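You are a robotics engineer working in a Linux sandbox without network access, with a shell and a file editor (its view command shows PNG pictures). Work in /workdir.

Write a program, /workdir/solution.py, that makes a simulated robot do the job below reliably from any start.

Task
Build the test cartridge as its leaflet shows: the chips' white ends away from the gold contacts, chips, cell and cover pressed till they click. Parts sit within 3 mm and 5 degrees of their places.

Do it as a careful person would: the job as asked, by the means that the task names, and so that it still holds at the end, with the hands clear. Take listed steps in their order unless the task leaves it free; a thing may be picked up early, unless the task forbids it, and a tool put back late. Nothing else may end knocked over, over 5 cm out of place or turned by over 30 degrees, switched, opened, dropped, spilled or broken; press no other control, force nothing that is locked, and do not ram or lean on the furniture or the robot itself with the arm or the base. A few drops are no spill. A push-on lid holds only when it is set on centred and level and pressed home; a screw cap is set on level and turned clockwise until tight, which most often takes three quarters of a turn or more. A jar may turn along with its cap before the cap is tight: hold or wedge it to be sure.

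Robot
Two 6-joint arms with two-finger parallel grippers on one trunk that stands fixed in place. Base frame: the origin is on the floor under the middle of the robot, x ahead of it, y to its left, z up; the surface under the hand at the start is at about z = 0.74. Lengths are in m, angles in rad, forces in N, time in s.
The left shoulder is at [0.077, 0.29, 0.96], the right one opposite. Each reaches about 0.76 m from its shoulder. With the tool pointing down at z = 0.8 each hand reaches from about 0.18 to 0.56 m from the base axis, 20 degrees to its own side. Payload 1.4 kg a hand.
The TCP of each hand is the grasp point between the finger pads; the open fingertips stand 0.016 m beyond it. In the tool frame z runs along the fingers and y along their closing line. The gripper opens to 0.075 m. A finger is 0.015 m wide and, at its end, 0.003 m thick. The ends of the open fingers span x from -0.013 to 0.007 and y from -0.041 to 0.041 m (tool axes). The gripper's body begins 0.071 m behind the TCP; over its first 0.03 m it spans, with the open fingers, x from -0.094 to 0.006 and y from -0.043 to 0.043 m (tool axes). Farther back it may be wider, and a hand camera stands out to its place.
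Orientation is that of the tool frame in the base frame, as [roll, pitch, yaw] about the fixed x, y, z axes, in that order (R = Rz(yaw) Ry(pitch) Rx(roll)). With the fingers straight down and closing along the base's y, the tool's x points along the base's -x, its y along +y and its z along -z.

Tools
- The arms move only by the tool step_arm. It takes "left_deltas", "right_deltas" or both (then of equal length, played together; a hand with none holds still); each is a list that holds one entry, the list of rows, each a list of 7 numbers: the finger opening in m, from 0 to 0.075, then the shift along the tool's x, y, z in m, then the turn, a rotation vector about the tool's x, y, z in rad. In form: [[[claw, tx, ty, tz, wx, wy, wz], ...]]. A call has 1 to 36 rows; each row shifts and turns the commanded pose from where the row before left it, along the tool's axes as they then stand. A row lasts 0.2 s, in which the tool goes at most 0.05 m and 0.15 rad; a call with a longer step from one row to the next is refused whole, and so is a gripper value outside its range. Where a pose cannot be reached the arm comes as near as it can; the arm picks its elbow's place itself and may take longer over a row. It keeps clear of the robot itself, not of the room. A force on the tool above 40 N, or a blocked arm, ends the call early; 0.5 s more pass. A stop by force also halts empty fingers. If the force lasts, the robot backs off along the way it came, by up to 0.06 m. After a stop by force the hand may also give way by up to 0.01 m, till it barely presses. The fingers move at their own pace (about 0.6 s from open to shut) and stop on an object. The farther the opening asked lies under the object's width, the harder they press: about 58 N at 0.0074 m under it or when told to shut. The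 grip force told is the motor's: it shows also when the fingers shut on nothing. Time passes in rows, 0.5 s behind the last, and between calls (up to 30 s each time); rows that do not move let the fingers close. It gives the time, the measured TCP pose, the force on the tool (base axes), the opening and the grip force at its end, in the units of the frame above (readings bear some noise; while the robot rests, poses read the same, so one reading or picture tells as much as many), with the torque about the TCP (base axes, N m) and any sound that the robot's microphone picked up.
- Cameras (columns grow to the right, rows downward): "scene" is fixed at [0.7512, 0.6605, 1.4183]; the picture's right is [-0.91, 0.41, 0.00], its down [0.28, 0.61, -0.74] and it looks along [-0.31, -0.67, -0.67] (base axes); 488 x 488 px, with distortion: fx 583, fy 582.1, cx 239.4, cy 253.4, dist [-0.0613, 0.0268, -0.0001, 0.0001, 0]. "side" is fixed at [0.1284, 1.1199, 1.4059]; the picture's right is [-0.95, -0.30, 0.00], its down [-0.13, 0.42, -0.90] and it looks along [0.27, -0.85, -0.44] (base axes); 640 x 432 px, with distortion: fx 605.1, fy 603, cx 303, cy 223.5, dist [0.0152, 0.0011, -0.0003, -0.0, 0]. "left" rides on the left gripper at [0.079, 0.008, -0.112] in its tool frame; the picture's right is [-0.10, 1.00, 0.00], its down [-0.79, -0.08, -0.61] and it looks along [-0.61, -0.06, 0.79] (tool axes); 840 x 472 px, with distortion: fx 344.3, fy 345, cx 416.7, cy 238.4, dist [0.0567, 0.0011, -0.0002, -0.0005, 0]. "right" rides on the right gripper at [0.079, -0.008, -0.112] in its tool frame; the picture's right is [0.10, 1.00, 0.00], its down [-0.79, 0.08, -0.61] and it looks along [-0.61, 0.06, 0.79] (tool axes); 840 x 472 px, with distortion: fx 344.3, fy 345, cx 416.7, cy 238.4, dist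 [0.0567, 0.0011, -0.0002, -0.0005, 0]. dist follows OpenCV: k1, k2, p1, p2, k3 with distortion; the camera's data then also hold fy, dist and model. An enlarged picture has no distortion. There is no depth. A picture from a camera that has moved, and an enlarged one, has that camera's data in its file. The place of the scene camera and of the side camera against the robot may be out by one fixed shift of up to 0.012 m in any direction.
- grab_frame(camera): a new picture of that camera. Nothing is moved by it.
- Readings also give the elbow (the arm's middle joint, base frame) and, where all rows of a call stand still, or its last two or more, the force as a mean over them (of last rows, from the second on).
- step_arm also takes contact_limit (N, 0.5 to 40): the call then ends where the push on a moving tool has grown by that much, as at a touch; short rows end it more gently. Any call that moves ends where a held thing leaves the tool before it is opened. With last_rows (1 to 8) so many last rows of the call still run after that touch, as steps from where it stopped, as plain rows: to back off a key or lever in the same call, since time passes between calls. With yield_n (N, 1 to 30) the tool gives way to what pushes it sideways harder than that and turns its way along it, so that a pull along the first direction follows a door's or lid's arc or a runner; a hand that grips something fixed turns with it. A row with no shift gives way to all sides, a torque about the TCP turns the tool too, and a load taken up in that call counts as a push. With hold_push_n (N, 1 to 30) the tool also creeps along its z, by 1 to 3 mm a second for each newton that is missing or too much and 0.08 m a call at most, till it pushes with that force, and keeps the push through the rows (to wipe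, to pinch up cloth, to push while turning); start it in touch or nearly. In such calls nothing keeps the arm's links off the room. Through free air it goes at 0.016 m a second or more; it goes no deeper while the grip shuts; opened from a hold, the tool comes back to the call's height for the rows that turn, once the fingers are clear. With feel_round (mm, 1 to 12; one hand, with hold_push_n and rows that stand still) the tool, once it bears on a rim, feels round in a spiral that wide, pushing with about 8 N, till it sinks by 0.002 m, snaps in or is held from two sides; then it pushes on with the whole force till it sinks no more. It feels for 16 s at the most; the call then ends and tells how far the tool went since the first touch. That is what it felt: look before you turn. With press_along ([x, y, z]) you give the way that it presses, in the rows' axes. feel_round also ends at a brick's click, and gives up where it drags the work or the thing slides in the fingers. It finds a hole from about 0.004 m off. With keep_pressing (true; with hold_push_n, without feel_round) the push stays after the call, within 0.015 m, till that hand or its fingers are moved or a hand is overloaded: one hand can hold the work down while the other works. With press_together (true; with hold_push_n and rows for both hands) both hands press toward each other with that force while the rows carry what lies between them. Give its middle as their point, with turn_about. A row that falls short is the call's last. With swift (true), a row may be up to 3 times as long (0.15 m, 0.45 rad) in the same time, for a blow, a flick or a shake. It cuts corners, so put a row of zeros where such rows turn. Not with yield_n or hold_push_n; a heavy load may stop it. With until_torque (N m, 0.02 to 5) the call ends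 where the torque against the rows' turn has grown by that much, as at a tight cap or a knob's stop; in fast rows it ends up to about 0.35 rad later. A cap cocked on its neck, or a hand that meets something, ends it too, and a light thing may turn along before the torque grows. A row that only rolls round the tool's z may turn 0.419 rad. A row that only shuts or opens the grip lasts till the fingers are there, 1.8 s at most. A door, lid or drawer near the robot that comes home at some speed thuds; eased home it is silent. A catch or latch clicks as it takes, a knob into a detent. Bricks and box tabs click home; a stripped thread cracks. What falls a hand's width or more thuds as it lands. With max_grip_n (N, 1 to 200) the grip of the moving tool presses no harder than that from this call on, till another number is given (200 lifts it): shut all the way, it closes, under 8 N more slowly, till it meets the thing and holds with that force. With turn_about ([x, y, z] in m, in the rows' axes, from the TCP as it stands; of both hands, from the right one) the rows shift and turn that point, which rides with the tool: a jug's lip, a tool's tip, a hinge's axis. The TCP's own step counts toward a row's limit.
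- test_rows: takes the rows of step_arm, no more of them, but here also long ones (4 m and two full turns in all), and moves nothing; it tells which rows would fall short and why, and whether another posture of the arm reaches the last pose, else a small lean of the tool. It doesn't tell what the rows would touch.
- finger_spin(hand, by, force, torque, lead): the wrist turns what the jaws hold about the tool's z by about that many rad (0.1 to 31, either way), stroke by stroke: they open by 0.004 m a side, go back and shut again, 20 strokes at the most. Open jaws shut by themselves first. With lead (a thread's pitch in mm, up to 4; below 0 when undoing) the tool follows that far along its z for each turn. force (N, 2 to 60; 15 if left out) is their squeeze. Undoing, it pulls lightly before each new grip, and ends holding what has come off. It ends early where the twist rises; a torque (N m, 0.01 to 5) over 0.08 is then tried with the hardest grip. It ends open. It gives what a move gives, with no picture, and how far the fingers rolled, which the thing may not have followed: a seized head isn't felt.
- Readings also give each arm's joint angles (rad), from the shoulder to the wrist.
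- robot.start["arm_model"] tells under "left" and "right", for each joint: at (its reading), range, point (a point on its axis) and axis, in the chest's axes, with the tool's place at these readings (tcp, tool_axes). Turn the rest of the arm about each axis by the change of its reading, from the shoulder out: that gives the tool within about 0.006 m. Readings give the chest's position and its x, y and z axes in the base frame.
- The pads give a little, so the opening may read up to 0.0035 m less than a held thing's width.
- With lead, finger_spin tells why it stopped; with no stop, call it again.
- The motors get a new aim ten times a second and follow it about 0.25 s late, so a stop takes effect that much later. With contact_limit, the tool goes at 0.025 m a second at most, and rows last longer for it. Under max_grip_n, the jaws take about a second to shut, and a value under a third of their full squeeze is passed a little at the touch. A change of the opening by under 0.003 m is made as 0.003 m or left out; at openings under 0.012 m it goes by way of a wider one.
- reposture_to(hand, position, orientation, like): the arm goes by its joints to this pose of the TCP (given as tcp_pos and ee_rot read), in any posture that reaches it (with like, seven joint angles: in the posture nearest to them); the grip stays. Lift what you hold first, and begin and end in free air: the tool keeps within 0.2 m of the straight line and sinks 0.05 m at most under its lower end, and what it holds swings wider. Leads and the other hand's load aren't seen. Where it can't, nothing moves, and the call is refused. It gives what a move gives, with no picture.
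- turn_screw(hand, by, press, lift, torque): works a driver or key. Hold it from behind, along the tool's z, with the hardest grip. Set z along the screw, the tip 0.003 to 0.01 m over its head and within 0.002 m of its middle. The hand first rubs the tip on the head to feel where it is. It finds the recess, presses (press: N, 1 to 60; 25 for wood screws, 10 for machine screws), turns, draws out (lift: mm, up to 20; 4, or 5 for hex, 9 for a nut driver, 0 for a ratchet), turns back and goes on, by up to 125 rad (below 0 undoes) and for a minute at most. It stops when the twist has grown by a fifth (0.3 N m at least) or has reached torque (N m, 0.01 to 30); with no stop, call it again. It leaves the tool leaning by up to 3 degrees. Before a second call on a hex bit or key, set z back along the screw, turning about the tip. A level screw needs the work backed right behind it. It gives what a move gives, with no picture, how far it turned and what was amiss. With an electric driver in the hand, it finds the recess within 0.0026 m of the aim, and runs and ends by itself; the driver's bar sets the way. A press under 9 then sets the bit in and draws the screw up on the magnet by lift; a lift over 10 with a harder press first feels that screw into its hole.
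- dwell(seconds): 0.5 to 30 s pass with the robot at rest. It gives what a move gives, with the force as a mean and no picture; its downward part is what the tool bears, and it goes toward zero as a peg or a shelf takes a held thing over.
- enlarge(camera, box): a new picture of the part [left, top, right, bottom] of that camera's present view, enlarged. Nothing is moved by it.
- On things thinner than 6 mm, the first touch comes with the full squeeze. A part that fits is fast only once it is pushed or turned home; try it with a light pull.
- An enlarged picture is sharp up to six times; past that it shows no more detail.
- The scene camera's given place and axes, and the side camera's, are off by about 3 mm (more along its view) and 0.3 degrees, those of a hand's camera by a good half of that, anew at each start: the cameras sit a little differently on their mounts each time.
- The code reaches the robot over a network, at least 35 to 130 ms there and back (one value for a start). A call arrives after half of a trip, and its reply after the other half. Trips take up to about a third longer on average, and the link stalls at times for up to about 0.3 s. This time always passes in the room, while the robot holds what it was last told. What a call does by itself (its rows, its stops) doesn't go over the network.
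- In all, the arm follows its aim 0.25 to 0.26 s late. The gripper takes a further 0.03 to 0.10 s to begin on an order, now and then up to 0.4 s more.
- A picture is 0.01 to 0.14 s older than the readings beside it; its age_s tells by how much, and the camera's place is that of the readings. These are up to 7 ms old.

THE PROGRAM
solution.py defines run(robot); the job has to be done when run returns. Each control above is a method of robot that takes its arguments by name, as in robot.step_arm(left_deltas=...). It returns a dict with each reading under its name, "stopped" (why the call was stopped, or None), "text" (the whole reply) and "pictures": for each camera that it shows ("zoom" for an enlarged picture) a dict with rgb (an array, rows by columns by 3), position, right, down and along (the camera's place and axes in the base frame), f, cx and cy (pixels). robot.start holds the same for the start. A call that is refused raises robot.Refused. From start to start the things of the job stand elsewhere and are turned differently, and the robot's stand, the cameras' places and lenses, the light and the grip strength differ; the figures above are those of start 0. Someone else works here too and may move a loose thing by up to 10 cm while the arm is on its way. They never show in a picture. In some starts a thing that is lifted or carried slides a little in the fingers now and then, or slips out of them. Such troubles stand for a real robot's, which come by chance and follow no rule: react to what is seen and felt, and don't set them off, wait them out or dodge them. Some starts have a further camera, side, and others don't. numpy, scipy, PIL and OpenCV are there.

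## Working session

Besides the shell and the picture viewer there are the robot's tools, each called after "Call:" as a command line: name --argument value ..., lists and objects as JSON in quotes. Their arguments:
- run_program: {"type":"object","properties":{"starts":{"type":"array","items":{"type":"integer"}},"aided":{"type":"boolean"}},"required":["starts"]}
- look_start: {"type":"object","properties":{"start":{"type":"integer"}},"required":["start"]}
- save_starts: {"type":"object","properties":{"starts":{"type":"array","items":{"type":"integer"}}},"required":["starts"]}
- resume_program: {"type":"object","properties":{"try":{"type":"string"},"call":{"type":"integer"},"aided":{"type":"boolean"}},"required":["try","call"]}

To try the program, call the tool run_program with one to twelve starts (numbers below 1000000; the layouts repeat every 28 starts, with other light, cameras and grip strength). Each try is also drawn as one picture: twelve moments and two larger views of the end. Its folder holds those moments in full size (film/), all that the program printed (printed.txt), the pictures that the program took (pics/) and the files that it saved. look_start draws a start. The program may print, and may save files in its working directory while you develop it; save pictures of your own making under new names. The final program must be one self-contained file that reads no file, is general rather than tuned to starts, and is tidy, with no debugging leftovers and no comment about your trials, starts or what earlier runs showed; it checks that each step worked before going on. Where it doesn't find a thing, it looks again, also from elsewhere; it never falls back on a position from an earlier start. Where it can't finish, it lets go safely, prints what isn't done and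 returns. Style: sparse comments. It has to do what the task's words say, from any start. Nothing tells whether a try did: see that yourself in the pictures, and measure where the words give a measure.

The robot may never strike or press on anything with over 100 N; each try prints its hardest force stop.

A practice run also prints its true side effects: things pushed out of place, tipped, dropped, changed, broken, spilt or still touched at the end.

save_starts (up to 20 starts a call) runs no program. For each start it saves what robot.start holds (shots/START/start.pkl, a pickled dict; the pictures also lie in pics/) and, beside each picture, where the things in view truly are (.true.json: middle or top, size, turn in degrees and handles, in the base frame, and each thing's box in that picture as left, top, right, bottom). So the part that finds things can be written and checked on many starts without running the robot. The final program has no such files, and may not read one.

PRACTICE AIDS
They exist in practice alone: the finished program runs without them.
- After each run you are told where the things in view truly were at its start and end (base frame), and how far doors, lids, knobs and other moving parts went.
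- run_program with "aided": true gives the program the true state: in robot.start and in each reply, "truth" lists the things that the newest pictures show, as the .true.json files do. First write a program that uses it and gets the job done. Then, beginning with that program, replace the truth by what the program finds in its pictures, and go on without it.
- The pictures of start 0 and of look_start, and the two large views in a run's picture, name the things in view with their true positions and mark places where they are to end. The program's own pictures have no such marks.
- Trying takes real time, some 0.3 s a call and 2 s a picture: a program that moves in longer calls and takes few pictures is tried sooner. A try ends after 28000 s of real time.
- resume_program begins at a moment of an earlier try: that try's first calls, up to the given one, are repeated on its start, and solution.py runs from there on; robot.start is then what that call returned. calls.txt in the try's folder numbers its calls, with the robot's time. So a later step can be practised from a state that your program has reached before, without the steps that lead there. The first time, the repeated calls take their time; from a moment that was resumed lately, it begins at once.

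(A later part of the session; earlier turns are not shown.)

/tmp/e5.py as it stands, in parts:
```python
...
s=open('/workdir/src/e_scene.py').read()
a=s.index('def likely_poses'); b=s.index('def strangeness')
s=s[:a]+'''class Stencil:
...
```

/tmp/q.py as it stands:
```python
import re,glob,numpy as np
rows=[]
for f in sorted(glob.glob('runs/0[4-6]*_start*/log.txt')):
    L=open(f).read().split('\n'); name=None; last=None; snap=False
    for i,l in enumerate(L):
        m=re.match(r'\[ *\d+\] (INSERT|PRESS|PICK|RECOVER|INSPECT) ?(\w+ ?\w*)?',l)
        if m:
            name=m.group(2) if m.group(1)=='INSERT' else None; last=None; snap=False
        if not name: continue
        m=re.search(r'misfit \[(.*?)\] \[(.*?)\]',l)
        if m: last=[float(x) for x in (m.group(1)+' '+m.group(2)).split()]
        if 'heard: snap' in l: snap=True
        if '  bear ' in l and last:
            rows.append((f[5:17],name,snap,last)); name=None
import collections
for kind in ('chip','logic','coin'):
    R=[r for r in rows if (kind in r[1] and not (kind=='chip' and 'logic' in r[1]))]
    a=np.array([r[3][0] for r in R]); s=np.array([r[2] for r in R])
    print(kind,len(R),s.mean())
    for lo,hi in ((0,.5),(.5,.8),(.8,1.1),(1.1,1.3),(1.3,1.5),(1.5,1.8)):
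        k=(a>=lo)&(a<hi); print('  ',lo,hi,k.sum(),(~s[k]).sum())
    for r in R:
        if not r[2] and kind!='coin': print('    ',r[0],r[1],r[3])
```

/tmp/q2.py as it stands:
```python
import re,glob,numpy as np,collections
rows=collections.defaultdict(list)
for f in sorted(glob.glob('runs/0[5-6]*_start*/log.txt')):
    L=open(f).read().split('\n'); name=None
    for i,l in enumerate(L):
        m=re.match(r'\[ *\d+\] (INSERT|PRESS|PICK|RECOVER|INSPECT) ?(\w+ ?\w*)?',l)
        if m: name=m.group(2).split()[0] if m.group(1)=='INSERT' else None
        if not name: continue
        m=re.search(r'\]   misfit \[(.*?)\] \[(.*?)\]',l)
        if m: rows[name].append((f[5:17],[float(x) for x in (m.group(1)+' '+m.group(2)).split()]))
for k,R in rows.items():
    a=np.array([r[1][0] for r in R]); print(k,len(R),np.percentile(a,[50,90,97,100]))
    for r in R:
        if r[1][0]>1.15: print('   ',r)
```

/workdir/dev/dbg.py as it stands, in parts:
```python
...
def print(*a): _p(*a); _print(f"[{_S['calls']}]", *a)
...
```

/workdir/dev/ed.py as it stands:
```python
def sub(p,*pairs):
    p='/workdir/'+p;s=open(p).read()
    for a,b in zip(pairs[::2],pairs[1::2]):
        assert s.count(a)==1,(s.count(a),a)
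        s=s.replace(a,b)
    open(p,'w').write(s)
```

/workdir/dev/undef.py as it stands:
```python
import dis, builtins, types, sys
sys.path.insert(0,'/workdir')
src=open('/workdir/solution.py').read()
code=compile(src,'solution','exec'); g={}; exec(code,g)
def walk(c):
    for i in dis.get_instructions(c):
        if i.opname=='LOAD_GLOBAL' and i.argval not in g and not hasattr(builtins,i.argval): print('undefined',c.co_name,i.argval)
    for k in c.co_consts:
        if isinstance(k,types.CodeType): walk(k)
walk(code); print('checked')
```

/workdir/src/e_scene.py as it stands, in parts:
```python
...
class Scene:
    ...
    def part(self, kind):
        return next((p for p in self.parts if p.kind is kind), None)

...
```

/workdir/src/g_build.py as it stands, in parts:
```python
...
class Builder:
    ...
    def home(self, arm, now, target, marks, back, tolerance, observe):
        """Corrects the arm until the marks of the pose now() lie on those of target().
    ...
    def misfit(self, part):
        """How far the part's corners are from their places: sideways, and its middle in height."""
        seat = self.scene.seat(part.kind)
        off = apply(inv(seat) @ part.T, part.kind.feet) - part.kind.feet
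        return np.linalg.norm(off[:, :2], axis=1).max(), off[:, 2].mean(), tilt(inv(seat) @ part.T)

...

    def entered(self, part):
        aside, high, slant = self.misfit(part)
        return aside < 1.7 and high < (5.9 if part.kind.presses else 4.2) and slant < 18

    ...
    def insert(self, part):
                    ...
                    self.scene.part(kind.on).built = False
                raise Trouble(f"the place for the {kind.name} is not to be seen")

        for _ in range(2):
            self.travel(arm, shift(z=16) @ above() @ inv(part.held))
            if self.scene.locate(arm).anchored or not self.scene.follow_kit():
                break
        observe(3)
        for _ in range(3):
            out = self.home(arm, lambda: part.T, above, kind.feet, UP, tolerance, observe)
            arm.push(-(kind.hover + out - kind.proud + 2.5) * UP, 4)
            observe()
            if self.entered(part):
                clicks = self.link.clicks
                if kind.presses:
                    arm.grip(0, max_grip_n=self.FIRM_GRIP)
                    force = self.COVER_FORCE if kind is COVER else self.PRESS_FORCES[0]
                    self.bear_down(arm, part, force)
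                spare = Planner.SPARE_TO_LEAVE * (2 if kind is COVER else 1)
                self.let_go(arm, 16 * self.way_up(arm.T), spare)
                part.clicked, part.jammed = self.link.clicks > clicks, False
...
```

```bash
cd /workdir && cat >> /tmp/q2.py <<'E'
print()
by=collections.defaultdict(list)
for k in ('picture','memory','program','logic'):
    for f,r in rows[k]: by[f[:3],k=='logic'].append(r[3])
for k in sorted(by): a=np.array(by[k]); print(k,len(a),'%.2f %.2f'%(a.mean(),a.std()),a.min(),a.max())
E
python /tmp/q2.py | tail -22; grep -n "INSERT memory" -A12 runs/064_start156/log.txt | cut -c1-220; sed -n '/INSERT program chip \[366/,+8p' runs/064_start154/log.txt | cut -c1-200
```

```text
    ('062_start148', [1.6, 4.0, 0.3, -0.3, -1.4, 4.0, -0.1, -0.3, -0.5])
cover 78 [0.5  0.73 0.8  1.  ]

('050', False) 37 -0.07 0.34 -0.7 0.7
('050', True) 12 0.21 0.25 -0.1 0.7
('051', True) 1 0.20 0.00 0.2 0.2
('052', True) 1 -0.20 0.00 -0.2 -0.2
('054', False) 32 -0.06 0.39 -0.7 0.7
('054', True) 11 0.08 0.38 -0.5 0.7
('055', False) 33 -0.26 0.32 -0.8 0.8
('055', True) 11 0.06 0.32 -0.3 0.7
('056', False) 3 -0.60 0.29 -0.9 -0.2
('056', True) 1 -0.80 0.00 -0.8 -0.8
('059', True) 1 0.10 0.00 0.1 0.1
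('060', False) 36 -0.43 0.31 -1.0 0.2
('060', True) 12 -0.15 0.26 -0.7 0.3
('061', False) 21 -0.40 0.31 -0.9 0.3
('061', True) 7 -0.34 0.19 -0.5 0.1
('062', False) 36 -0.28 0.34 -0.9 0.3
('062', True) 12 -0.07 0.31 -0.7 0.4
('064', False) 37 -0.33 0.43 -1.6 0.7
('064', True) 12 -0.33 0.33 -0.8 0.5
96:[211] INSERT memory chip [333.2 -13.1 753.9] yaw 59 tilt 0 t=318 real=595
97-[222]   home 4 [1.7 0.6 1.8] [-1.2  1.9  0.3] [ 0.8 -1.  -0.2] [-0.5  0.3  0.5 -0.3 -0.1 -0. ] look 0.89
98-[224]   misfit [1.4 5.3 0.3] [-1.4  0.   5.3 -0.3 -0.1  0. ]
99-[228]   *** heard: snap
100-[232]   bear False [-3.  2.  6.] [ 3. -2. 14.] [-6.  4. 16.] [-4.  2. 19.] grip 42 [464.8  26.1 786.1] yaw -90 tilt 170
101-[235] misfit [0.3 0.4 0.2] [-0.1  0.1  0.4  0.1 -0.2  0.4]
102-[235] PICK big chip [347.1 172.5 750.4] yaw -84 tilt 180 t=346 real=665
103-[238]   close left w 15.8 [347.3 171.5 756. ] yaw -84 tilt 175
104-[242]   home 2 [1.5 0.4 0.7] [-0.7  0.1  0.3  0.2  0.3  0.3] look 0.91
105-[245]   gripped 15.3 [0.7 0.  0.2 0.3 0.1 0.5]
106-[247] HAND_OVER big chip [346.2 173.  764.8] yaw -84 tilt 180 t=360 real=693
107-[248]   TEXT stopped in row 13 (left hand): the held thing left the tool; the commanded pose is now the measured one
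108-[248]   STOP stopped in row 13 (left hand): the held thing left the tool; the commanded pose is now the
[242] INSERT program chip [366.9 -10.9 755.6] yaw 46 tilt 0 t=322 real=656
[249]   find program chip True [-0.1 -0.6  1.2 -6.6  0.3 -0.4] 0.81 326
[255]   home 5 [0.4 1.1 2.4] [ 0.4 -0.9  0.2] [-0.5 -1.2  1. ] [ 0.3 -1.4  1.4] [-0.1  0.4  0.1 -0.3  0.1 -0.5] look 0.77
[257]   find program chip True [ 0.1  0.9 -1.2  7.3 -0.2  0.2] 0.87 377
[257]   misfit [1.8 6.4 7. ] [-0.6  1.6  6.4  7.  -0.1 -0.2]
[260]   home 1  [-0.3 -0.3  1.8  0.2 -0.2  0. ] look 0.80
[262]   misfit [1.6 5.5 0.3] [-1.6  0.   5.5 -0.3  0.1 -0.1]
[274]   bear False [ 5. -1.  6.] [ 3.  0. 16.] [-3.  2. 20.] [ 1.  1. 23.] [-3.  2. 28.] [-5.  2. 30.] grip 40 [502.9  69.2 787.3] yaw -90 tilt 161
[277]   find program chip True [-0.6  1.9  0.3  0.8 13.4 -0.5] 0.90 393
```

```bash
cd /workdir && cat >> /tmp/q.py <<'E'
print()
R=[r for r in rows if 'chip' in r[1] and 'logic' not in r[1]]
for sel in ('04','05','06'):
  RR=[r for r in R if r[0].startswith(sel)]
  a=np.array([r[3][3] for r in RR]); s=np.array([r[2] for r in RR])
  print(sel,[(lo,int(k.sum()),int((~s[k]).sum())) for lo,hi in ((-2,-.85),(-.85,-.55),(-.55,-.25),(-.25,.05),(.05,.35),(.35,.65),(.65,2)) for k in [(a>=lo)&(a<hi)]])
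E
python /tmp/q.py | tail -3
```

```text
04 [(-2, 3, 1), (-0.85, 6, 0), (-0.55, 25, 0), (-0.25, 45, 2), (0.05, 40, 7), (0.35, 17, 8), (0.65, 8, 8)]
05 [(-2, 1, 0), (-0.85, 13, 0), (-0.55, 29, 2), (-0.25, 28, 2), (0.05, 22, 3), (0.35, 8, 3), (0.65, 3, 3)]
06 [(-2, 10, 1), (-0.85, 26, 4), (-0.55, 45, 3), (-0.25, 32, 4), (0.05, 14, 2), (0.35, 1, 1), (0.65, 1, 1)]
```

```bash
cd /workdir && awk -F'[][]' '$2>=56 && $2<=130 || $2>=225 && $2<=330' runs/064_start157/log.txt | cut -c1-200
```

```text
[ 59] PICK board [383.8 301.3 740.6] yaw 1 tilt 0 t=98 real=230
[ 62]   close left w 38.0 [387.5 303.3 760.3] yaw 91 tilt 170
[ 64]   home 1  [ 0.3  0.9  0.3 -0.2  0.1  0.1] look 0.94
[ 67]   gripped 37.4 [-0.   0.5  0.3 -0.2 -0.1 -0. ]
[ 69] INSERT board [383.3 301.3 755.3] yaw 1 tilt 0 t=107 real=250
[ 70]   TEXT stopped in row 9 (left hand): the held thing left the tool; the commanded pose is now the measured one
[ 70]   STOP stopped in row 9 (left hand): the held thing left the tool; the commanded pose is now the 
[ 70] Trouble: stopped in row 9 (left hand): the held thing left the tool; the commanded pose is now the measured one
[ 70] RECOVER t=110 real=255
[ 74]   RESTATE
[ 75] kit [529.6 127.5 751. ] yaw -0 tilt 0 -0.4
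[ 76] search left [422.7 218.2 902.7] yaw -0 tilt 175
[ 78] find board False [-2.6  2.4  0.3  0.3 -0.8  0.1] 0.02 49
[ 79] find board False [-0.6  2.8  2.6  0.1 -0.4  0.1] 0.14 274
[ 80] find board False [ 1.   0.8 -1.5 -2.  -0.8  0.1] 0.05 130
[ 81] FOUND board [447.9 250.5 756.9] yaw 2 tilt 18
[ 81] identify board [449.3 230.4 751. ] True (1.3s)
[ 81] PICK board [447.9 250.5 756.9] yaw 2 tilt 18 t=122 real=282
[ 84]   close left w 38.0 [445.1 251.  777.3] yaw 92 tilt 159
[ 88]   home 2 [-1.7  1.3  2. ] [ 0.5 -1.  -0.2 -0.2  0.   0.2] look 0.89
[ 91]   gripped 37.7 [ 0.3 -1.9 -1.3 -0.4 -0.1  0.2]
[ 93] INSERT board [443.6 250.  772.1] yaw 2 tilt 18 t=140 real=309
[104]   home 4 [-0.9  0.4  2.1] [ 0.4  0.4 -0.7] [-0.5  0.6 -0.1] [ 0.4  0.1 -0.  -0.1 -0.   0.2] look 0.83
[106]   misfit [0.4 0.1 0.2] [-0.1 -0.1  0.1  0.2  0.1  0.2]
[109] misfit [0.6 0.2 0.1] [ 0.3 -0.5  0.2  0.1  0.1 -0. ]
[109] PICK picture chip [450.3 321.5 755.2] yaw 150 tilt 12 t=159 real=358
[112]   find picture chip False [-4.8 -4.5  2.8 18.9 -1.  18.8] 0.19 50
[114]   find picture chip False [ 0.  -0.7 -9.4 13.2  2.  18.2] 0.22 25
[114] Trouble: the picture chip is not where it was
[114] RECOVER t=164 real=371
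[117] kit [528.7 127.3 751. ] yaw -0 tilt 0 -0.4
[118] search left [401.3 323.2 905. ] yaw -0 tilt 175
[120] find picture chip False [ 1.4  0.8  2.   0.4 -0.1 -0.4] 0.15 38
[121] find picture chip False [ 1.1  2.  -0.   5.4 10.8  2.6] 0.08 18
[122] FOUND big chip [447.6 322.8 760.5] yaw 168 tilt 100
[122] identify program chip [453.  312.3 751. ] True (5.5s)
[122] PICK big chip [601.6 449.4 750.8] yaw 141 tilt 180 t=174 real=394
[125]   close left w 36.5 [599.7 447.3 757.6] yaw 51 tilt 155
[127]   home 1  [ 0.1  1.2  2.3 -0.   0.2  0.1] look 0.95
[130]   gripped 35.6 [ 1.6  1.8 -0.1 -0.1  0.   0. ]
[228] LAY_DOWN program chip [371.6  56.1 859.5] yaw 5 tilt 83 t=328 real=657
[238] PICK program chip [383.3  55.3 739.6] yaw 150 tilt 1 t=342 real=680
[242]   close left w 36.5 [381.4  54.5 762.7] yaw 60 tilt 170
[244]   home 1  [ 0.5  1.1  1.7 -0.  -0.  -0. ] look 0.82
[247]   gripped 35.6 [ 1.1  0.2 -0.3  0.2  0.2 -0.1]
[249] INSERT program chip [381.2  55.3 756.1] yaw 150 tilt 0 t=361 real=706
[258]   home 3 [-0.3  1.8 -0.2] [1.8 0.  3.1] [-0.1 -0.1  0.5  0.1 -0.1  0.1] look 0.89
[260]   misfit [0.5 4.3 0.4] [-0.5 -0.   4.3  0.  -0.4  0.1]
[262]   *** heard: snap
[264]   bear False [ 3. -1.  7.] [-6.  2. 12.] grip 46 [517.4 172.6 785.3] yaw -90 tilt 170
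[267] misfit [0.3 0.4 0.7] [-0.1 -0.1  0.4  0.2 -0.6  0.3]
[267] PICK big chip [447.6 322.8 760.5] yaw 168 tilt 100 t=384 real=764
[267]   DISLODGE big chip [447.6 322.8 760.5] yaw 168 tilt 100 t=384 real=764
[274]     home 2 [0.5 1.8 3.3] [ 0.2  0.3 -0.7 -0.1 -0.1  0.1] look 0.86
[276] Trouble: the big chip could not be gripped where it lay
[276] RECOVER t=400 real=790
[279] kit [529.4 127.2 751. ] yaw -0 tilt 0 -0.4
[279] ORIENT t=406 real=797
[281]   look right wide [  3.3   0.4 -10.5  -0.8   3.1  -4.9] 0.79 803
[286]   look left wide [ 4.1  9.5 -1.  -0.8 -0.1  3.6] 0.83 893
[289] search left [375.1 306.5 903.4] yaw 0 tilt 175
[291] find picture chip False [ 0.3 -1.   0.8 -0.1  0.5 -0.8] 0.14 37
[292] find picture chip False [-0.7 -0.1  0.1  5.6 10.4  0.9] 0.02 4
[293] FOUND big chip [438.8 304.  760.5] yaw 160 tilt 99
[293] identify picture chip [428.9 298.2 751. ] True (2.7s)
[293] PICK big chip [438.8 304.  760.5] yaw 160 tilt 99 t=425 real=836
[295]   look left wide [ 4.7  0.7 -0.7  0.5 -0.4  0. ] 0.84 583
[298]   close left w 36.5 [435.9 296.3 773.2] yaw 69 tilt 167
[300]   home 1  [ 0.6  1.6  2.4 -3.3  0.8  0.2] look 0.84
[307]   gripped 35.9 [ 0.2  0.3 -1.3 -5.6  1.9  0.3]
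[309] HAND_OVER big chip [439.5 304.  777.2] yaw 157 tilt 108 t=444 real=870
[314]   look right wide [10.3 -1.5 -5.4 -1.   1.4 -1.3] 0.88 422
[317]   read True big chip -> picture chip [  0.7   0.3  -1.2  26.  153.9 -89.1]
[317]   close right w 15.8 [365.6  39.4 842.9] yaw -28 tilt 124
[323]   home 3 [-1.5 -4.1 -1.3] [-1.1  0.9  0.1] [ 1.1 -0.1  0.1 -0.1 -0.1  0.2] look 0.87
[328]   gripped 14.8 [ 1.6  0.3  0.1 -0.7  0.1  0.1]
```

```bash
cd /workdir && cat > /tmp/e.py <<'E'
import sys; sys.path.insert(0,'dev')
from ed import sub
sub('src/g_build.py', '''    def entered(self, part):
        aside, high, slant = self.misfit(part)
        return aside < 1.7 and high''', '''    def entered(self, part, tolerance):
        aside, high, slant = self.misfit(part)
        return aside < tolerance and high''',
'''        for _ in range(3):
            out = self.home(arm, lambda: part.T''', '''        for allowed in (1.3, 1.5, 1.7):
            out = self.home(arm, lambda: part.T''',
'''if self.entered(part):''', '''if self.entered(part, allowed):''')
E
python /tmp/e.py && ./build.sh final && python dev/undef.py; python dev/lint.py; awk 'length>100' solution.py; cat src/e_scene.py
```

```text
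2280 solution.py
checked
unused run
# ---------------------------------------------------------------- finding things

LEGIBLE = 0.15  # how far a label has to face the camera


def slopes(rgb):
    """Colour gradients, evened out so that faint and strong edges count nearly alike."""
    image = cv2.GaussianBlur(rgb.astype("f4"), (0, 0), 1.1)
    g = np.dstack([cv2.Sobel(image, -1, 1, 0), cv2.Sobel(image, -1, 0, 1)]) / 8
    g /= np.sqrt((g ** 2).sum(2, keepdims=True) + 36)
    return g[..., :3].copy(), g[..., 3:].copy()


class Stencil:
    """Slides small drawings of a kind of part over the picture, up to reach mm from a point."""

    def __init__(self, pic, kind, point, reach):
        uv, zoom = pic.project(point), pic.fx / norm(point - pic.T[:3, 3])
        half, scale = 1.25 * kind.radius * zoom, min(1, 26 / (kind.radius * zoom))
        self.window = pic.cut(uv - half - reach * zoom, uv + half + reach * zoom, scale)
        self.stamp = pic.cut(uv - half, uv + half, 2 * scale)
        self.usable = (self.window and self.stamp and self.stamp.w // 2 <= self.window.w
                       and self.stamp.h // 2 <= self.window.h)
        if self.usable:
            self.seen = slopes(self.window.rgb)
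            self.ground = np.median(self.window.rgb.reshape(-1, 3), 0)

    def by_edges(self, rgb, _):
        model = slopes(rgb)
        match = sum(cv2.matchTemplate(a, b, cv2.TM_CCORR) for a, b in zip(self.seen, model))
        return match / np.sqrt(1 + np.square(model).sum())

    def by_colours(self, rgb, mask):
        seen, model = (np.log(image.astype("f4") + 25) for image in (self.window.rgb, rgb))
        return -cv2.matchTemplate(seen, model, cv2.TM_SQDIFF, mask=mask) / (1 + mask.sum())

    def match(self, kind, T, measure):
        """How well a part posed like T matches at best, and where its middle is in the window."""
        drawing = Drawing(self.stamp, [(kind.shape, T)])
        size, mask = (self.stamp.w // 2, self.stamp.h // 2), drawing.ids >= 0
        rgb, mask = (cv2.resize(image.astype("f4"), size, interpolation=cv2.INTER_AREA)
                     for image in (np.where(mask[..., None], drawing.rgb, self.ground), mask))
        _, best, _, corner = cv2.minMaxLoc(measure(rgb, mask))
        return best, corner + (self.stamp.project(apply(T, kind.middle)) - 0.5) / 2


def likely_poses(pic, kinds, spot, tier):
    """The kinds and poses, lying about spot, whose drawings are most like the picture."""
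    point, found = spot + [0, 0, kinds[0].middle[2]], []
    stencil = Stencil(pic, kinds[0], point, 0.95 * kinds[0].radius)
    for kind in kinds if stencil.usable else []:
        for (roll, pitch), yaw in itertools.product(kind.rests[tier], range(0, 360, 15)):
            T = turn(z=yaw) @ turn(y=pitch) @ turn(x=roll) @ shift(*-kind.middle)
            level = spot[2] - apply(T, kind.corners)[:, 2].min()
            there = shift(*pic.on_level(pic.project(point), level)) @ T
            likeness, uv = stencil.match(kind, there, stencil.by_edges)
            found.append((likeness, kind, shift(*stencil.window.on_level(uv, level)) @ T))
    return [f[1:] for f in sorted(found, key=lambda f: -f[0])]


def strangeness(pic, bodies):
    """For each pixel, 0 to 1: how unlike it is to what the known bodies should show there."""
    drawing = Drawing(pic, bodies)
    seen, model = (np.log(cv2.GaussianBlur(rgb.astype("f4"), (0, 0), 0.8) + 25)
                   for rgb in (pic.rgb, drawing.rgb))
    hidden = drawing.hands(9) > 0
    off = seen - model
    off[hidden] = np.median(off[~hidden], 0)
    usual = cv2.medianBlur((off * 80 + 128).clip(0, 255).astype(np.uint8), 75)
    amount = np.abs(off - (usual - 128.0) / 80).max(2).astype("f4")
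    return cv2.erode((amount - 0.12) / 0.3, np.ones((2, 2))).clip(0, 1) * ~hidden


def colour_error(pic, bodies, others):
    """How far the picture's colours are from the bodies', but for their brightness as a whole."""
    drawing = Drawing(pic, bodies + others)
    mine = drawing.shows(len(bodies))
    off = np.log((pic.rgb[mine] + 25.0) / (drawing.rgb[mine] + 25))
    return np.abs(off - np.median(off)).max(1).mean() if mine.any() else np.inf


def explains(pic, bodies, others):
    """Whether the picture's colours are more like the bodies' than like those behind them."""
    without, drawing = Drawing(pic, others), Drawing(pic, bodies + others)
    mine, seen = drawing.shows(len(bodies)), np.log(pic.rgb + 25.0)
    rest = ~mine & (without.hands(9) == 0)
    if mine.sum() < 100 or rest.sum() < 100:
        return False
    seen -= np.median((seen - np.log(without.rgb + 25))[rest], 0)
    there, absent = ((seen - np.log(d.rgb + 25))[mine] for d in (drawing, without))
    there -= np.median(there).clip(-0.2, 0.2)
    return np.abs(there).max(1).mean() < 0.85 * np.abs(absent).max(1).mean() + 0.03


def in_the_open(pic, body, others):
    return Drawing(pic, [body] + others).shows(1).sum() > 0.65 * Drawing(pic, [body]).shows(1).sum()


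def mat_pose(pic, level):
    """Roughly where the kit's blue mat lies."""
    cell = 4
    x, y = np.meshgrid(np.arange(150, 900, cell), np.arange(-700, 700, cell), indexing="ij")
    P = np.stack([x, y, np.full(x.shape, level)], -1)
    uv = pic.project(P).astype("f4")
    r, g, b = np.moveaxis(cv2.remap(pic.rgb, uv[..., 0], uv[..., 1], cv2.INTER_LINEAR) + 1.0, -1, 0)
    blue = (b > 1.2 * r) & (g > 1.15 * r) & (b < 1.7 * g)
    votes = np.where(blue, 1, -0.3 * pic.shows(P)).astype("f4")
    u, v = np.meshgrid(*[np.arange(-300, 301, cell)] * 2, indexing="ij")
    found = []
    for yaw in range(-90, 90, 3):
        along = apply(turn(z=-yaw), np.stack([u, v, 0 * u], -1))
        mat = (np.abs(along[..., :2]) <= [100, 280]).all(-1).astype("f4")
        sums = cv2.filter2D(votes, -1, mat, borderType=cv2.BORDER_CONSTANT)
        _, best, _, (j, i) = cv2.minMaxLoc(sums)
        found.append((best, x[i, j], y[i, j], yaw))
    _, x, y, yaw = max(found)
    return shift(x, y, level) @ turn(z=yaw)


class Part:
    """A part that has been found. While an arm holds it, held is its pose in that tool."""

    def __init__(self, kind, T):
        self.kind, self.lying = kind, T
        self.built = self.clicked = self.jammed = False
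        self.misses = 0  # how often in a row the fingers did not get hold of it
        self.unread = kind in CHIPS  # its label and its white end are still to be seen from near
        self.arm = self.held = None

    @property
    def T(self):
        return self.arm.T @ self.held if self.arm else self.lying

    def put(self, T, arm=None):
        self.lying, self.arm, self.held = T, arm, arm and inv(arm.T) @ T

    def seen(self, T, pic):
        """Seen by the other hand, it tells where the holding hand is rather than how it is held."""
        if self.arm and self.arm.hand != pic.camera:
            self.arm.T = T @ inv(self.held)
        else:
            self.put(T, self.arm)

    def middle(self):
        return apply(self.T, self.kind.middle)

    def around(self, margin):
        return apply(self.T, lattice(self.kind.bounds + np.tile([-margin, margin], 3), 1000))


class Scene:
    """What is known of the bench. Its frame is the base's, as near as the kit's pose tells it."""

    TABLE_HEIGHT = 740

    def __init__(self, link):
        self.link, self.kit, self.parts = link, None, []
        self.fastened = []  # kinds that have clicked home, and go with the part that they are on
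        self.lost = {}  # where parts that went missing were last seen
        self.doubtful = []  # spots that looked like a part but showed none
        self.arms = {hand: Arm(link, hand) for hand in HANDS}

    def part(self, kind):
        return next((p for p in self.parts if p.kind is kind), None)

    def seat(self, kind):
        if kind is UNREAD_CHIP:
            kind = self.unknown(BIG_CHIPS)[0]
        return (self.part(kind.on).T if kind.on else self.kit) @ kind.seat

    def unknown(self, kinds):
        return [kind for kind in kinds if not self.part(kind) and kind not in self.fastened]

    def missing(self, kinds):
        absent = self.unknown(kinds)
        unread = [p for p in self.parts if p.kind is UNREAD_CHIP]
        if len(unread) >= len(set(absent) & set(BIG_CHIPS)):
            return [kind for kind in absent if kind not in BIG_CHIPS]
        return absent

    def members(self, kind, T):
        return [(kind, T)] + [(k, T @ k.seat) for k in self.fastened if k.on is kind]

    def shapes(self, kind, T):
        return [(k.shape, at) for k, at in self.members(kind, T)]

    def bodies(self, but=None, built=None):
        """Shapes and poses: all of them, those that stand fast (built), or the others."""
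        fast, rest = [(KIT, self.kit)], []
        for part in self.parts:
            if part is not but:
                (fast if part.built else rest).extend(self.shapes(part.kind, part.T))
        for arm in self.arms.values():
            rest += finger_bodies(arm.T, arm.width()) + [(PALM, arm.T)]
        return {True: fast, False: rest, None: fast + rest}[built]

    def solids(self, but=None):
        return sum((solids_at(T, kind.boxes) for p in self.parts if p is not but and not p.arm
                    for kind, T in self.members(p.kind, p.T)), solids_at(self.kit, KIT_BOXES))

    def ground(self, P):
        """The height of the mat or the table under P."""
        on_mat = (np.abs(apply(inv(self.kit), P)[..., :2]) < [100, 280]).all(-1)
        return self.kit[2, 3] + np.where(on_mat, 0, TABLE)

    def height(self, kind, T):
        """How far a part at T is over the ground."""
        corners = apply(T, kind.corners)
        return (corners[:, 2] - self.ground(corners)).min()

    def grounded(self, kind, T, pic):
        """What seems to be under the ground is nearer to the camera than it seems."""
        ray = pic.T[:3, 3] - T[:3, 3]
        return shift(*max(0, -self.height(kind, T)) * ray / ray[2]) @ T

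    def wedged(self, part):
        """Whether a chip sticks in a foam block otherwise than through the block's slots."""
        x0, x1, y0, y1 = part.kind.bounds[:4] + [1.5, -1.5, 0.3, -0.3]
        T = inv(self.kit) @ part.T
        P = apply(T, lattice((x0, x1, y0, y1, 2, 2), 2))
        return any((np.abs(P - [x, y, 7]) < [a, b, 4.5]).all(1).any()
                   and norm(T[:2, 3] - [x, y]) > 3 for x, y, a, b in FOAMS)

    def follow_kit(self):
        """Whether the kit was pushed. If so, what lies on it is taken to have gone along."""
        before = self.kit
        riders = [p for p in self.parts if not p.arm and self.ground(p.middle()) == before[2, 3]]
        self.find_kit()
        moved = gap(before, self.kit)
        if norm(moved[:3]) + 4 * abs(moved[5]) < 12 or abs(moved[5]) > 90:
            self.kit = before
        for part in riders:
            part.put(self.kit @ inv(before) @ part.T)
        return self.kit is not before

    def find_kit(self, pic=None):
        pic = pic or Picture.of(self.link.call("grab_frame", camera="scene")["pictures"]["scene"])
        level = self.TABLE_HEIGHT - TABLE
        eye, rough = pic.T[:3, 3], mat_pose(pic, level)
        parts = [(KIT, np.eye(4)), (SHELL.shape, SHELL.seat)]
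        fit = max((fit_pose([pic], parts, rough @ turn(z=yaw), variance(15, 12, 1.5, 3), [],
                            (25, 12, 6, 3, 2)) for yaw in (0, 180)), key=lambda f: f.score)
        if fit.sure(0.35, 60):
            kit = shift(*fit.T[:2, 3], level) @ turn(z=heading(fit.T))
            slant = apply(kit @ inv(fit.T), eye) - eye
            self.kit = shift(*-slant[:2]) @ kit

    def locate(self, arm, slack=0):
        """Wide looks, till the hand is found and no longer creeps."""
        for _ in range(4):
            before = arm.T
            pic = self.look(arm, slack=slack)
            if norm(gap(before, arm.T)[:3]) < 4 and (pic.anchored or slack):
                break
            slack = 10
            self.link.call("dwell", seconds=1)
        return pic

    def look(self, arm, focus=None, on_board=False, slack=0):
        """A picture from the arm's camera. What stands fast in it tells where the arm truly is.

        on_board lets the board alone settle that, since all else has a little play against it.
        """
        pic = arm.shoot(focus)
        T, cov = arm.T, 4 * arm.doubt() + slack ** 2 * variance(1, 1, 0.2, 0.2)
        fast = [(shape, inv(T) @ at) for shape, at in self.bodies(built=True)]
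        rest = self.bodies(built=False)
        doubt = np.sqrt(np.trace(cov[:3, :3])) + 2 * np.sqrt(np.trace(cov[3:, 3:]))
        radii = [r for r in (40, 20, 8, 4) if r < 1.5 * doubt] + [2, 1]
        radii += [0.5] * (focus is not None)
        fit = fit_pose([pic], fast, T, cov, rest, radii[:-2] if on_board else radii)
        if slack:
            near = fit_pose([pic], fast, T, cov, rest, (4, 2, 1))
            fit = max(fit, near, key=lambda f: f.score * f.sure(0.4))
        if on_board:
            rest += [(shape, fit.T @ at) for shape, at in fast if shape is not BOARD.shape]
            board = [(shape, at) for shape, at in fast if shape is BOARD.shape]
            fit = fit_pose([pic], board, fit.T, cov, rest, (2, 1, 0.5), T)
        if fit.sure(0.4):
            arm.seen_at(T @ inv(fit.T) @ T, fit.cov)
        pic.T, pic.anchored = arm.T @ arm.mount, fit.sure(0.4)
        return pic

    def fit(self, kind, T, pic, spread, turning, but=None):
        """The best pose near T. Unless the part is held, a level one is preferred."""
        radii = [r for r in (24, 12, 6, 3) if r <= 2.5 * spread] + [1.5, 0.8, 0.5]
        middle = shift(*kind.middle)
        guesses = [(T @ middle, turning, 0)]
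        if abs(T[2, 2]) > 0.96 and not (but and but.arm):
            guesses.append((levelled(T @ middle), 0.8, 0.04))
        looks = [self.shapes(kind, inv(middle))] + [[(shape, inv(middle))] for shape in kind.guises]
        others = self.bodies(but)
        fits = [(fit_pose([pic], shapes, guess, variance(spread, spread, lean, turning), others,
                          radii), bonus) for guess, lean, bonus in guesses for shapes in looks]
        fit = max(fits, key=lambda f: f[0].score + f[1])[0]
        fit.T = fit.T @ inv(middle)
        return fit

    def merit(self, pic, kind, fit, but=None):
        return fit.score - colour_error(pic, self.shapes(kind, fit.T), self.bodies(but))

    def believable(self, pic, kind, fit):
        edge_on = kind is CELL and abs(facing(fit.T, pic)) < 0.4
        if not fit.sure() or edge_on or not -12 < self.height(kind, fit.T) < 30:
            return False
        return fit.sure(0.8, 80) or explains(pic, self.shapes(kind, fit.T), self.bodies())

    def find(self, part, pic, spread, turning):
        """Corrects a part's pose by a picture, if the part is there; gives the fit."""
        fit = self.fit(part.kind, part.T, pic, spread, turning, part)
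        while spread > 1.1 and not fit.sure(0.7):
            spread, turning = spread / 2, turning / 2
            nearer = self.fit(part.kind, part.T, pic, spread, turning, part)
            fit = max(fit, nearer, key=lambda f: f.score * f.sure())
        if part.kind is CELL and not part.arm and fit.T[2, 2] < -0.98:
            fit.T = self.grounded(CELL, fit.T, pic)
        if fit.sure():
            part.seen(fit.T, pic)
        return fit

    def candidates(self, part):
        """Each kind and turn that a part may prove to have once it is seen from above."""
        kinds = [part.kind] * (part.kind is not UNREAD_CHIP)
        if part.kind in BIG_CHIPS + [UNREAD_CHIP]:
            kinds += self.unknown(BIG_CHIPS)
        turns = (0, 180) if part.kind in CHIPS else (0, 30, -30) if part.kind is CELL else (0,)
        return list(itertools.product(kinds, turns))

    def find_holder(self, part, pic):
        """Roughly, by the other hand's picture of the part, where the hand that holds it is."""
        middle = part.middle()
        stencil = Stencil(pic, part.kind, middle, 35)
        if stencil.usable:
            _, uv = max((stencil.match(kind, part.T @ turn(z=yaw), stencil.by_colours)
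                         for kind, yaw in self.candidates(part)), key=lambda match: match[0])
            there = pic.T[:3, 3] + apply(inv(pic.T), middle)[2] * stencil.window.rays(uv)
            part.arm.T = shift(*there - middle) @ part.arm.T

    def read(self, part, pic, spread, turning):
        """Whether the part is there, with any label and turned any way that it may be."""
        fits = [(self.fit(kind, part.T @ turn(z=yaw), pic, spread, turning, part), kind, yaw)
                for kind, yaw in self.candidates(part)]
        fit, kind, yaw = max(fits, key=lambda f: self.merit(pic, f[1], f[0], part))
        if fit.sure():
            part.kind, part.unread = kind, False
            part.put(part.T @ turn(z=yaw), part.arm)
            part.seen(fit.T, pic)
        return fit.sure()

    def usual_places(self, kind):
        places = [self.kit @ home for home in kind.homes]
        if kind in self.lost and kind.on and self.part(kind.on):
            places += [self.seat(kind) @ shift(z=kind.proud), self.lost[kind]]
        return places

    def search(self, arm, kinds, patience):
        """Looks for the missing ones among kinds in what the arm's camera sees."""
        wide = self.locate(arm)
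        for kind in kinds:
            for place in self.usual_places(kind):
                part = Part(kind, place)
                if kind in self.missing(kinds) and self.in_sight(wide, part.around(0)) > 0.3:
                    pic = arm.shoot(part.around(10))
                    if self.believable(pic, kind, self.find(part, pic, 2, 3)):
                        self.add(part)
        for group in ([COVER], [BOARD], [SHELL], BIG_CHIPS, [LOGIC_CHIP], [CELL]):
            failed, first = [], group[0]
            homes = [Part(first, self.kit @ T).around(0) for T in first.homes]
            if any(self.in_sight(wide, home) < 0.3 for home in homes):
                continue
            while len(failed) < patience:
                wanted = [kind for kind in self.missing(kinds) if kind in group]
                spot = self.strange_spot(wide, wanted, failed) if wanted else None
                if spot is None:
                    break
                zoom = arm.shoot(spot + lattice((-1, 1, -1, 1, 0, 0), 2) * 2.3 * first.radius)
                if not self.identify(zoom, wanted + [UNREAD_CHIP] * (group is BIG_CHIPS), spot):
                    failed.append(spot)
            self.doubtful += failed

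    def add(self, part):
        self.parts.append(part)
        if part.kind is SHELL and norm(gap(part.T, self.seat(SHELL))) < 3.5:
            part.put(self.seat(SHELL))
            part.built = True

    def build_in(self, part):
        if part.kind.presses:
            self.parts.remove(part)
            self.fastened.append(part.kind)
        else:
            seat = self.seat(part.kind)
            off = inv(seat) @ part.T
            part.put(seat @ shift(*off[:2, 3]) @ turn(z=heading(off)))
            part.built = True

    def in_sight(self, pic, P):
        """The share of the points that the picture shows."""
        u, v = pic.project(P[pic.shows(P, 5)]).astype(int).T
        return (Drawing(pic, self.bodies()).hands(4)[v, u] == 0).sum() / len(P)

    def strange_spot(self, pic, kinds, failed):
        """The place within reach that looks most like an unknown thing as big as these kinds."""
        radius = kinds[0].radius
        uv = np.stack(np.meshgrid(np.arange(pic.w), np.arange(pic.h)), -1)
        P = pic.on_level(uv, self.kit[2, 3])
        x, y = P[..., 0], np.abs(P[..., 1])
        within = (x > 220) & (y < 540) & (np.hypot(x - 60, y - 300) < 700)
        x, y, _ = np.moveaxis(apply(inv(self.kit), P), -1, 0)
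        lettering = (np.abs(x + 91) < 6) & (np.abs(y) < 48) & (np.ptp(pic.rgb, axis=2) < 70)
        strange = strangeness(pic, self.bodies()) * (within & ~lettering)
        strange *= np.clip(1 - (x - LEAFLET_FOOT) / 40, 0, 1)
        lost = [self.lost[kind][:3, 3] for kind in kinds if kind in self.lost]
        for spots, reach, weight in ((failed, 12, 0), (self.doubtful, 12, 0.4), (lost, 35, 2.5)):
            if spots:
                near = cKDTree(np.array(spots)[:, :2]).query(P[::4, ::4, :2])[0] < radius + reach
                strange[cv2.resize(near.astype(np.uint8), (pic.w, pic.h)) > 0] *= weight
        size = radius * pic.fx / norm(P[pic.h // 4, pic.w // 2] - pic.T[:3, 3])
        blurred = cv2.GaussianBlur(strange.astype("f4"), (0, 0), 0.45 * size)
        _, most, _, peak = cv2.minMaxLoc(blurred)
        if most < 0.04:
            return None
        level = self.ground(P[peak[::-1]])
        in_shell = apply(inv(self.seat(SHELL)), pic.on_level(peak, level + 15))
        if (np.abs(in_shell[:2]) < [29, 62]).all():
            level = level + 10 * any(p.built for p in self.parts if p.kind is BOARD)
        return pic.on_level(peak, level + 5) - [0, 0, 5]

    def identify(self, pic, kinds, spot):
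        known = [apply(T, k.middle) for p in self.parts for k, T in self.members(p.kind, p.T)]
        found = []
        for tier in (0, 1):
            for kind, T in likely_poses(pic, kinds, spot, tier)[:5]:
                fit = self.fit(kind, T, pic, 5, 12)
                alone = all(norm(apply(fit.T, kind.middle) - middle) > 7 for middle in known)
                if fit.sure(0.62, 40) and alone and self.believable(pic, kind, fit):
                    if in_the_open(pic, (kind.shape, fit.T), self.bodies()):
                        found.append((self.merit(pic, kind, fit), fit, kind))
            if any(fit.sure(0.75) for _, fit, _ in found):
                break
        if found:
            _, fit, kind = max(found, key=lambda f: f[0])
            unread = kind in BIG_CHIPS and facing(fit.T, pic) < LEGIBLE
            self.add(Part(UNREAD_CHIP if unread else kind, self.grounded(kind, fit.T, pic)))
        return bool(found)


def facing(T, pic):
    """From 1 where the top of a part at T faces the camera to -1 where its underside does."""
    way = pic.T[:3, 3] - T[:3, 3]
    return T[:3, 2] @ way / norm(way)
```

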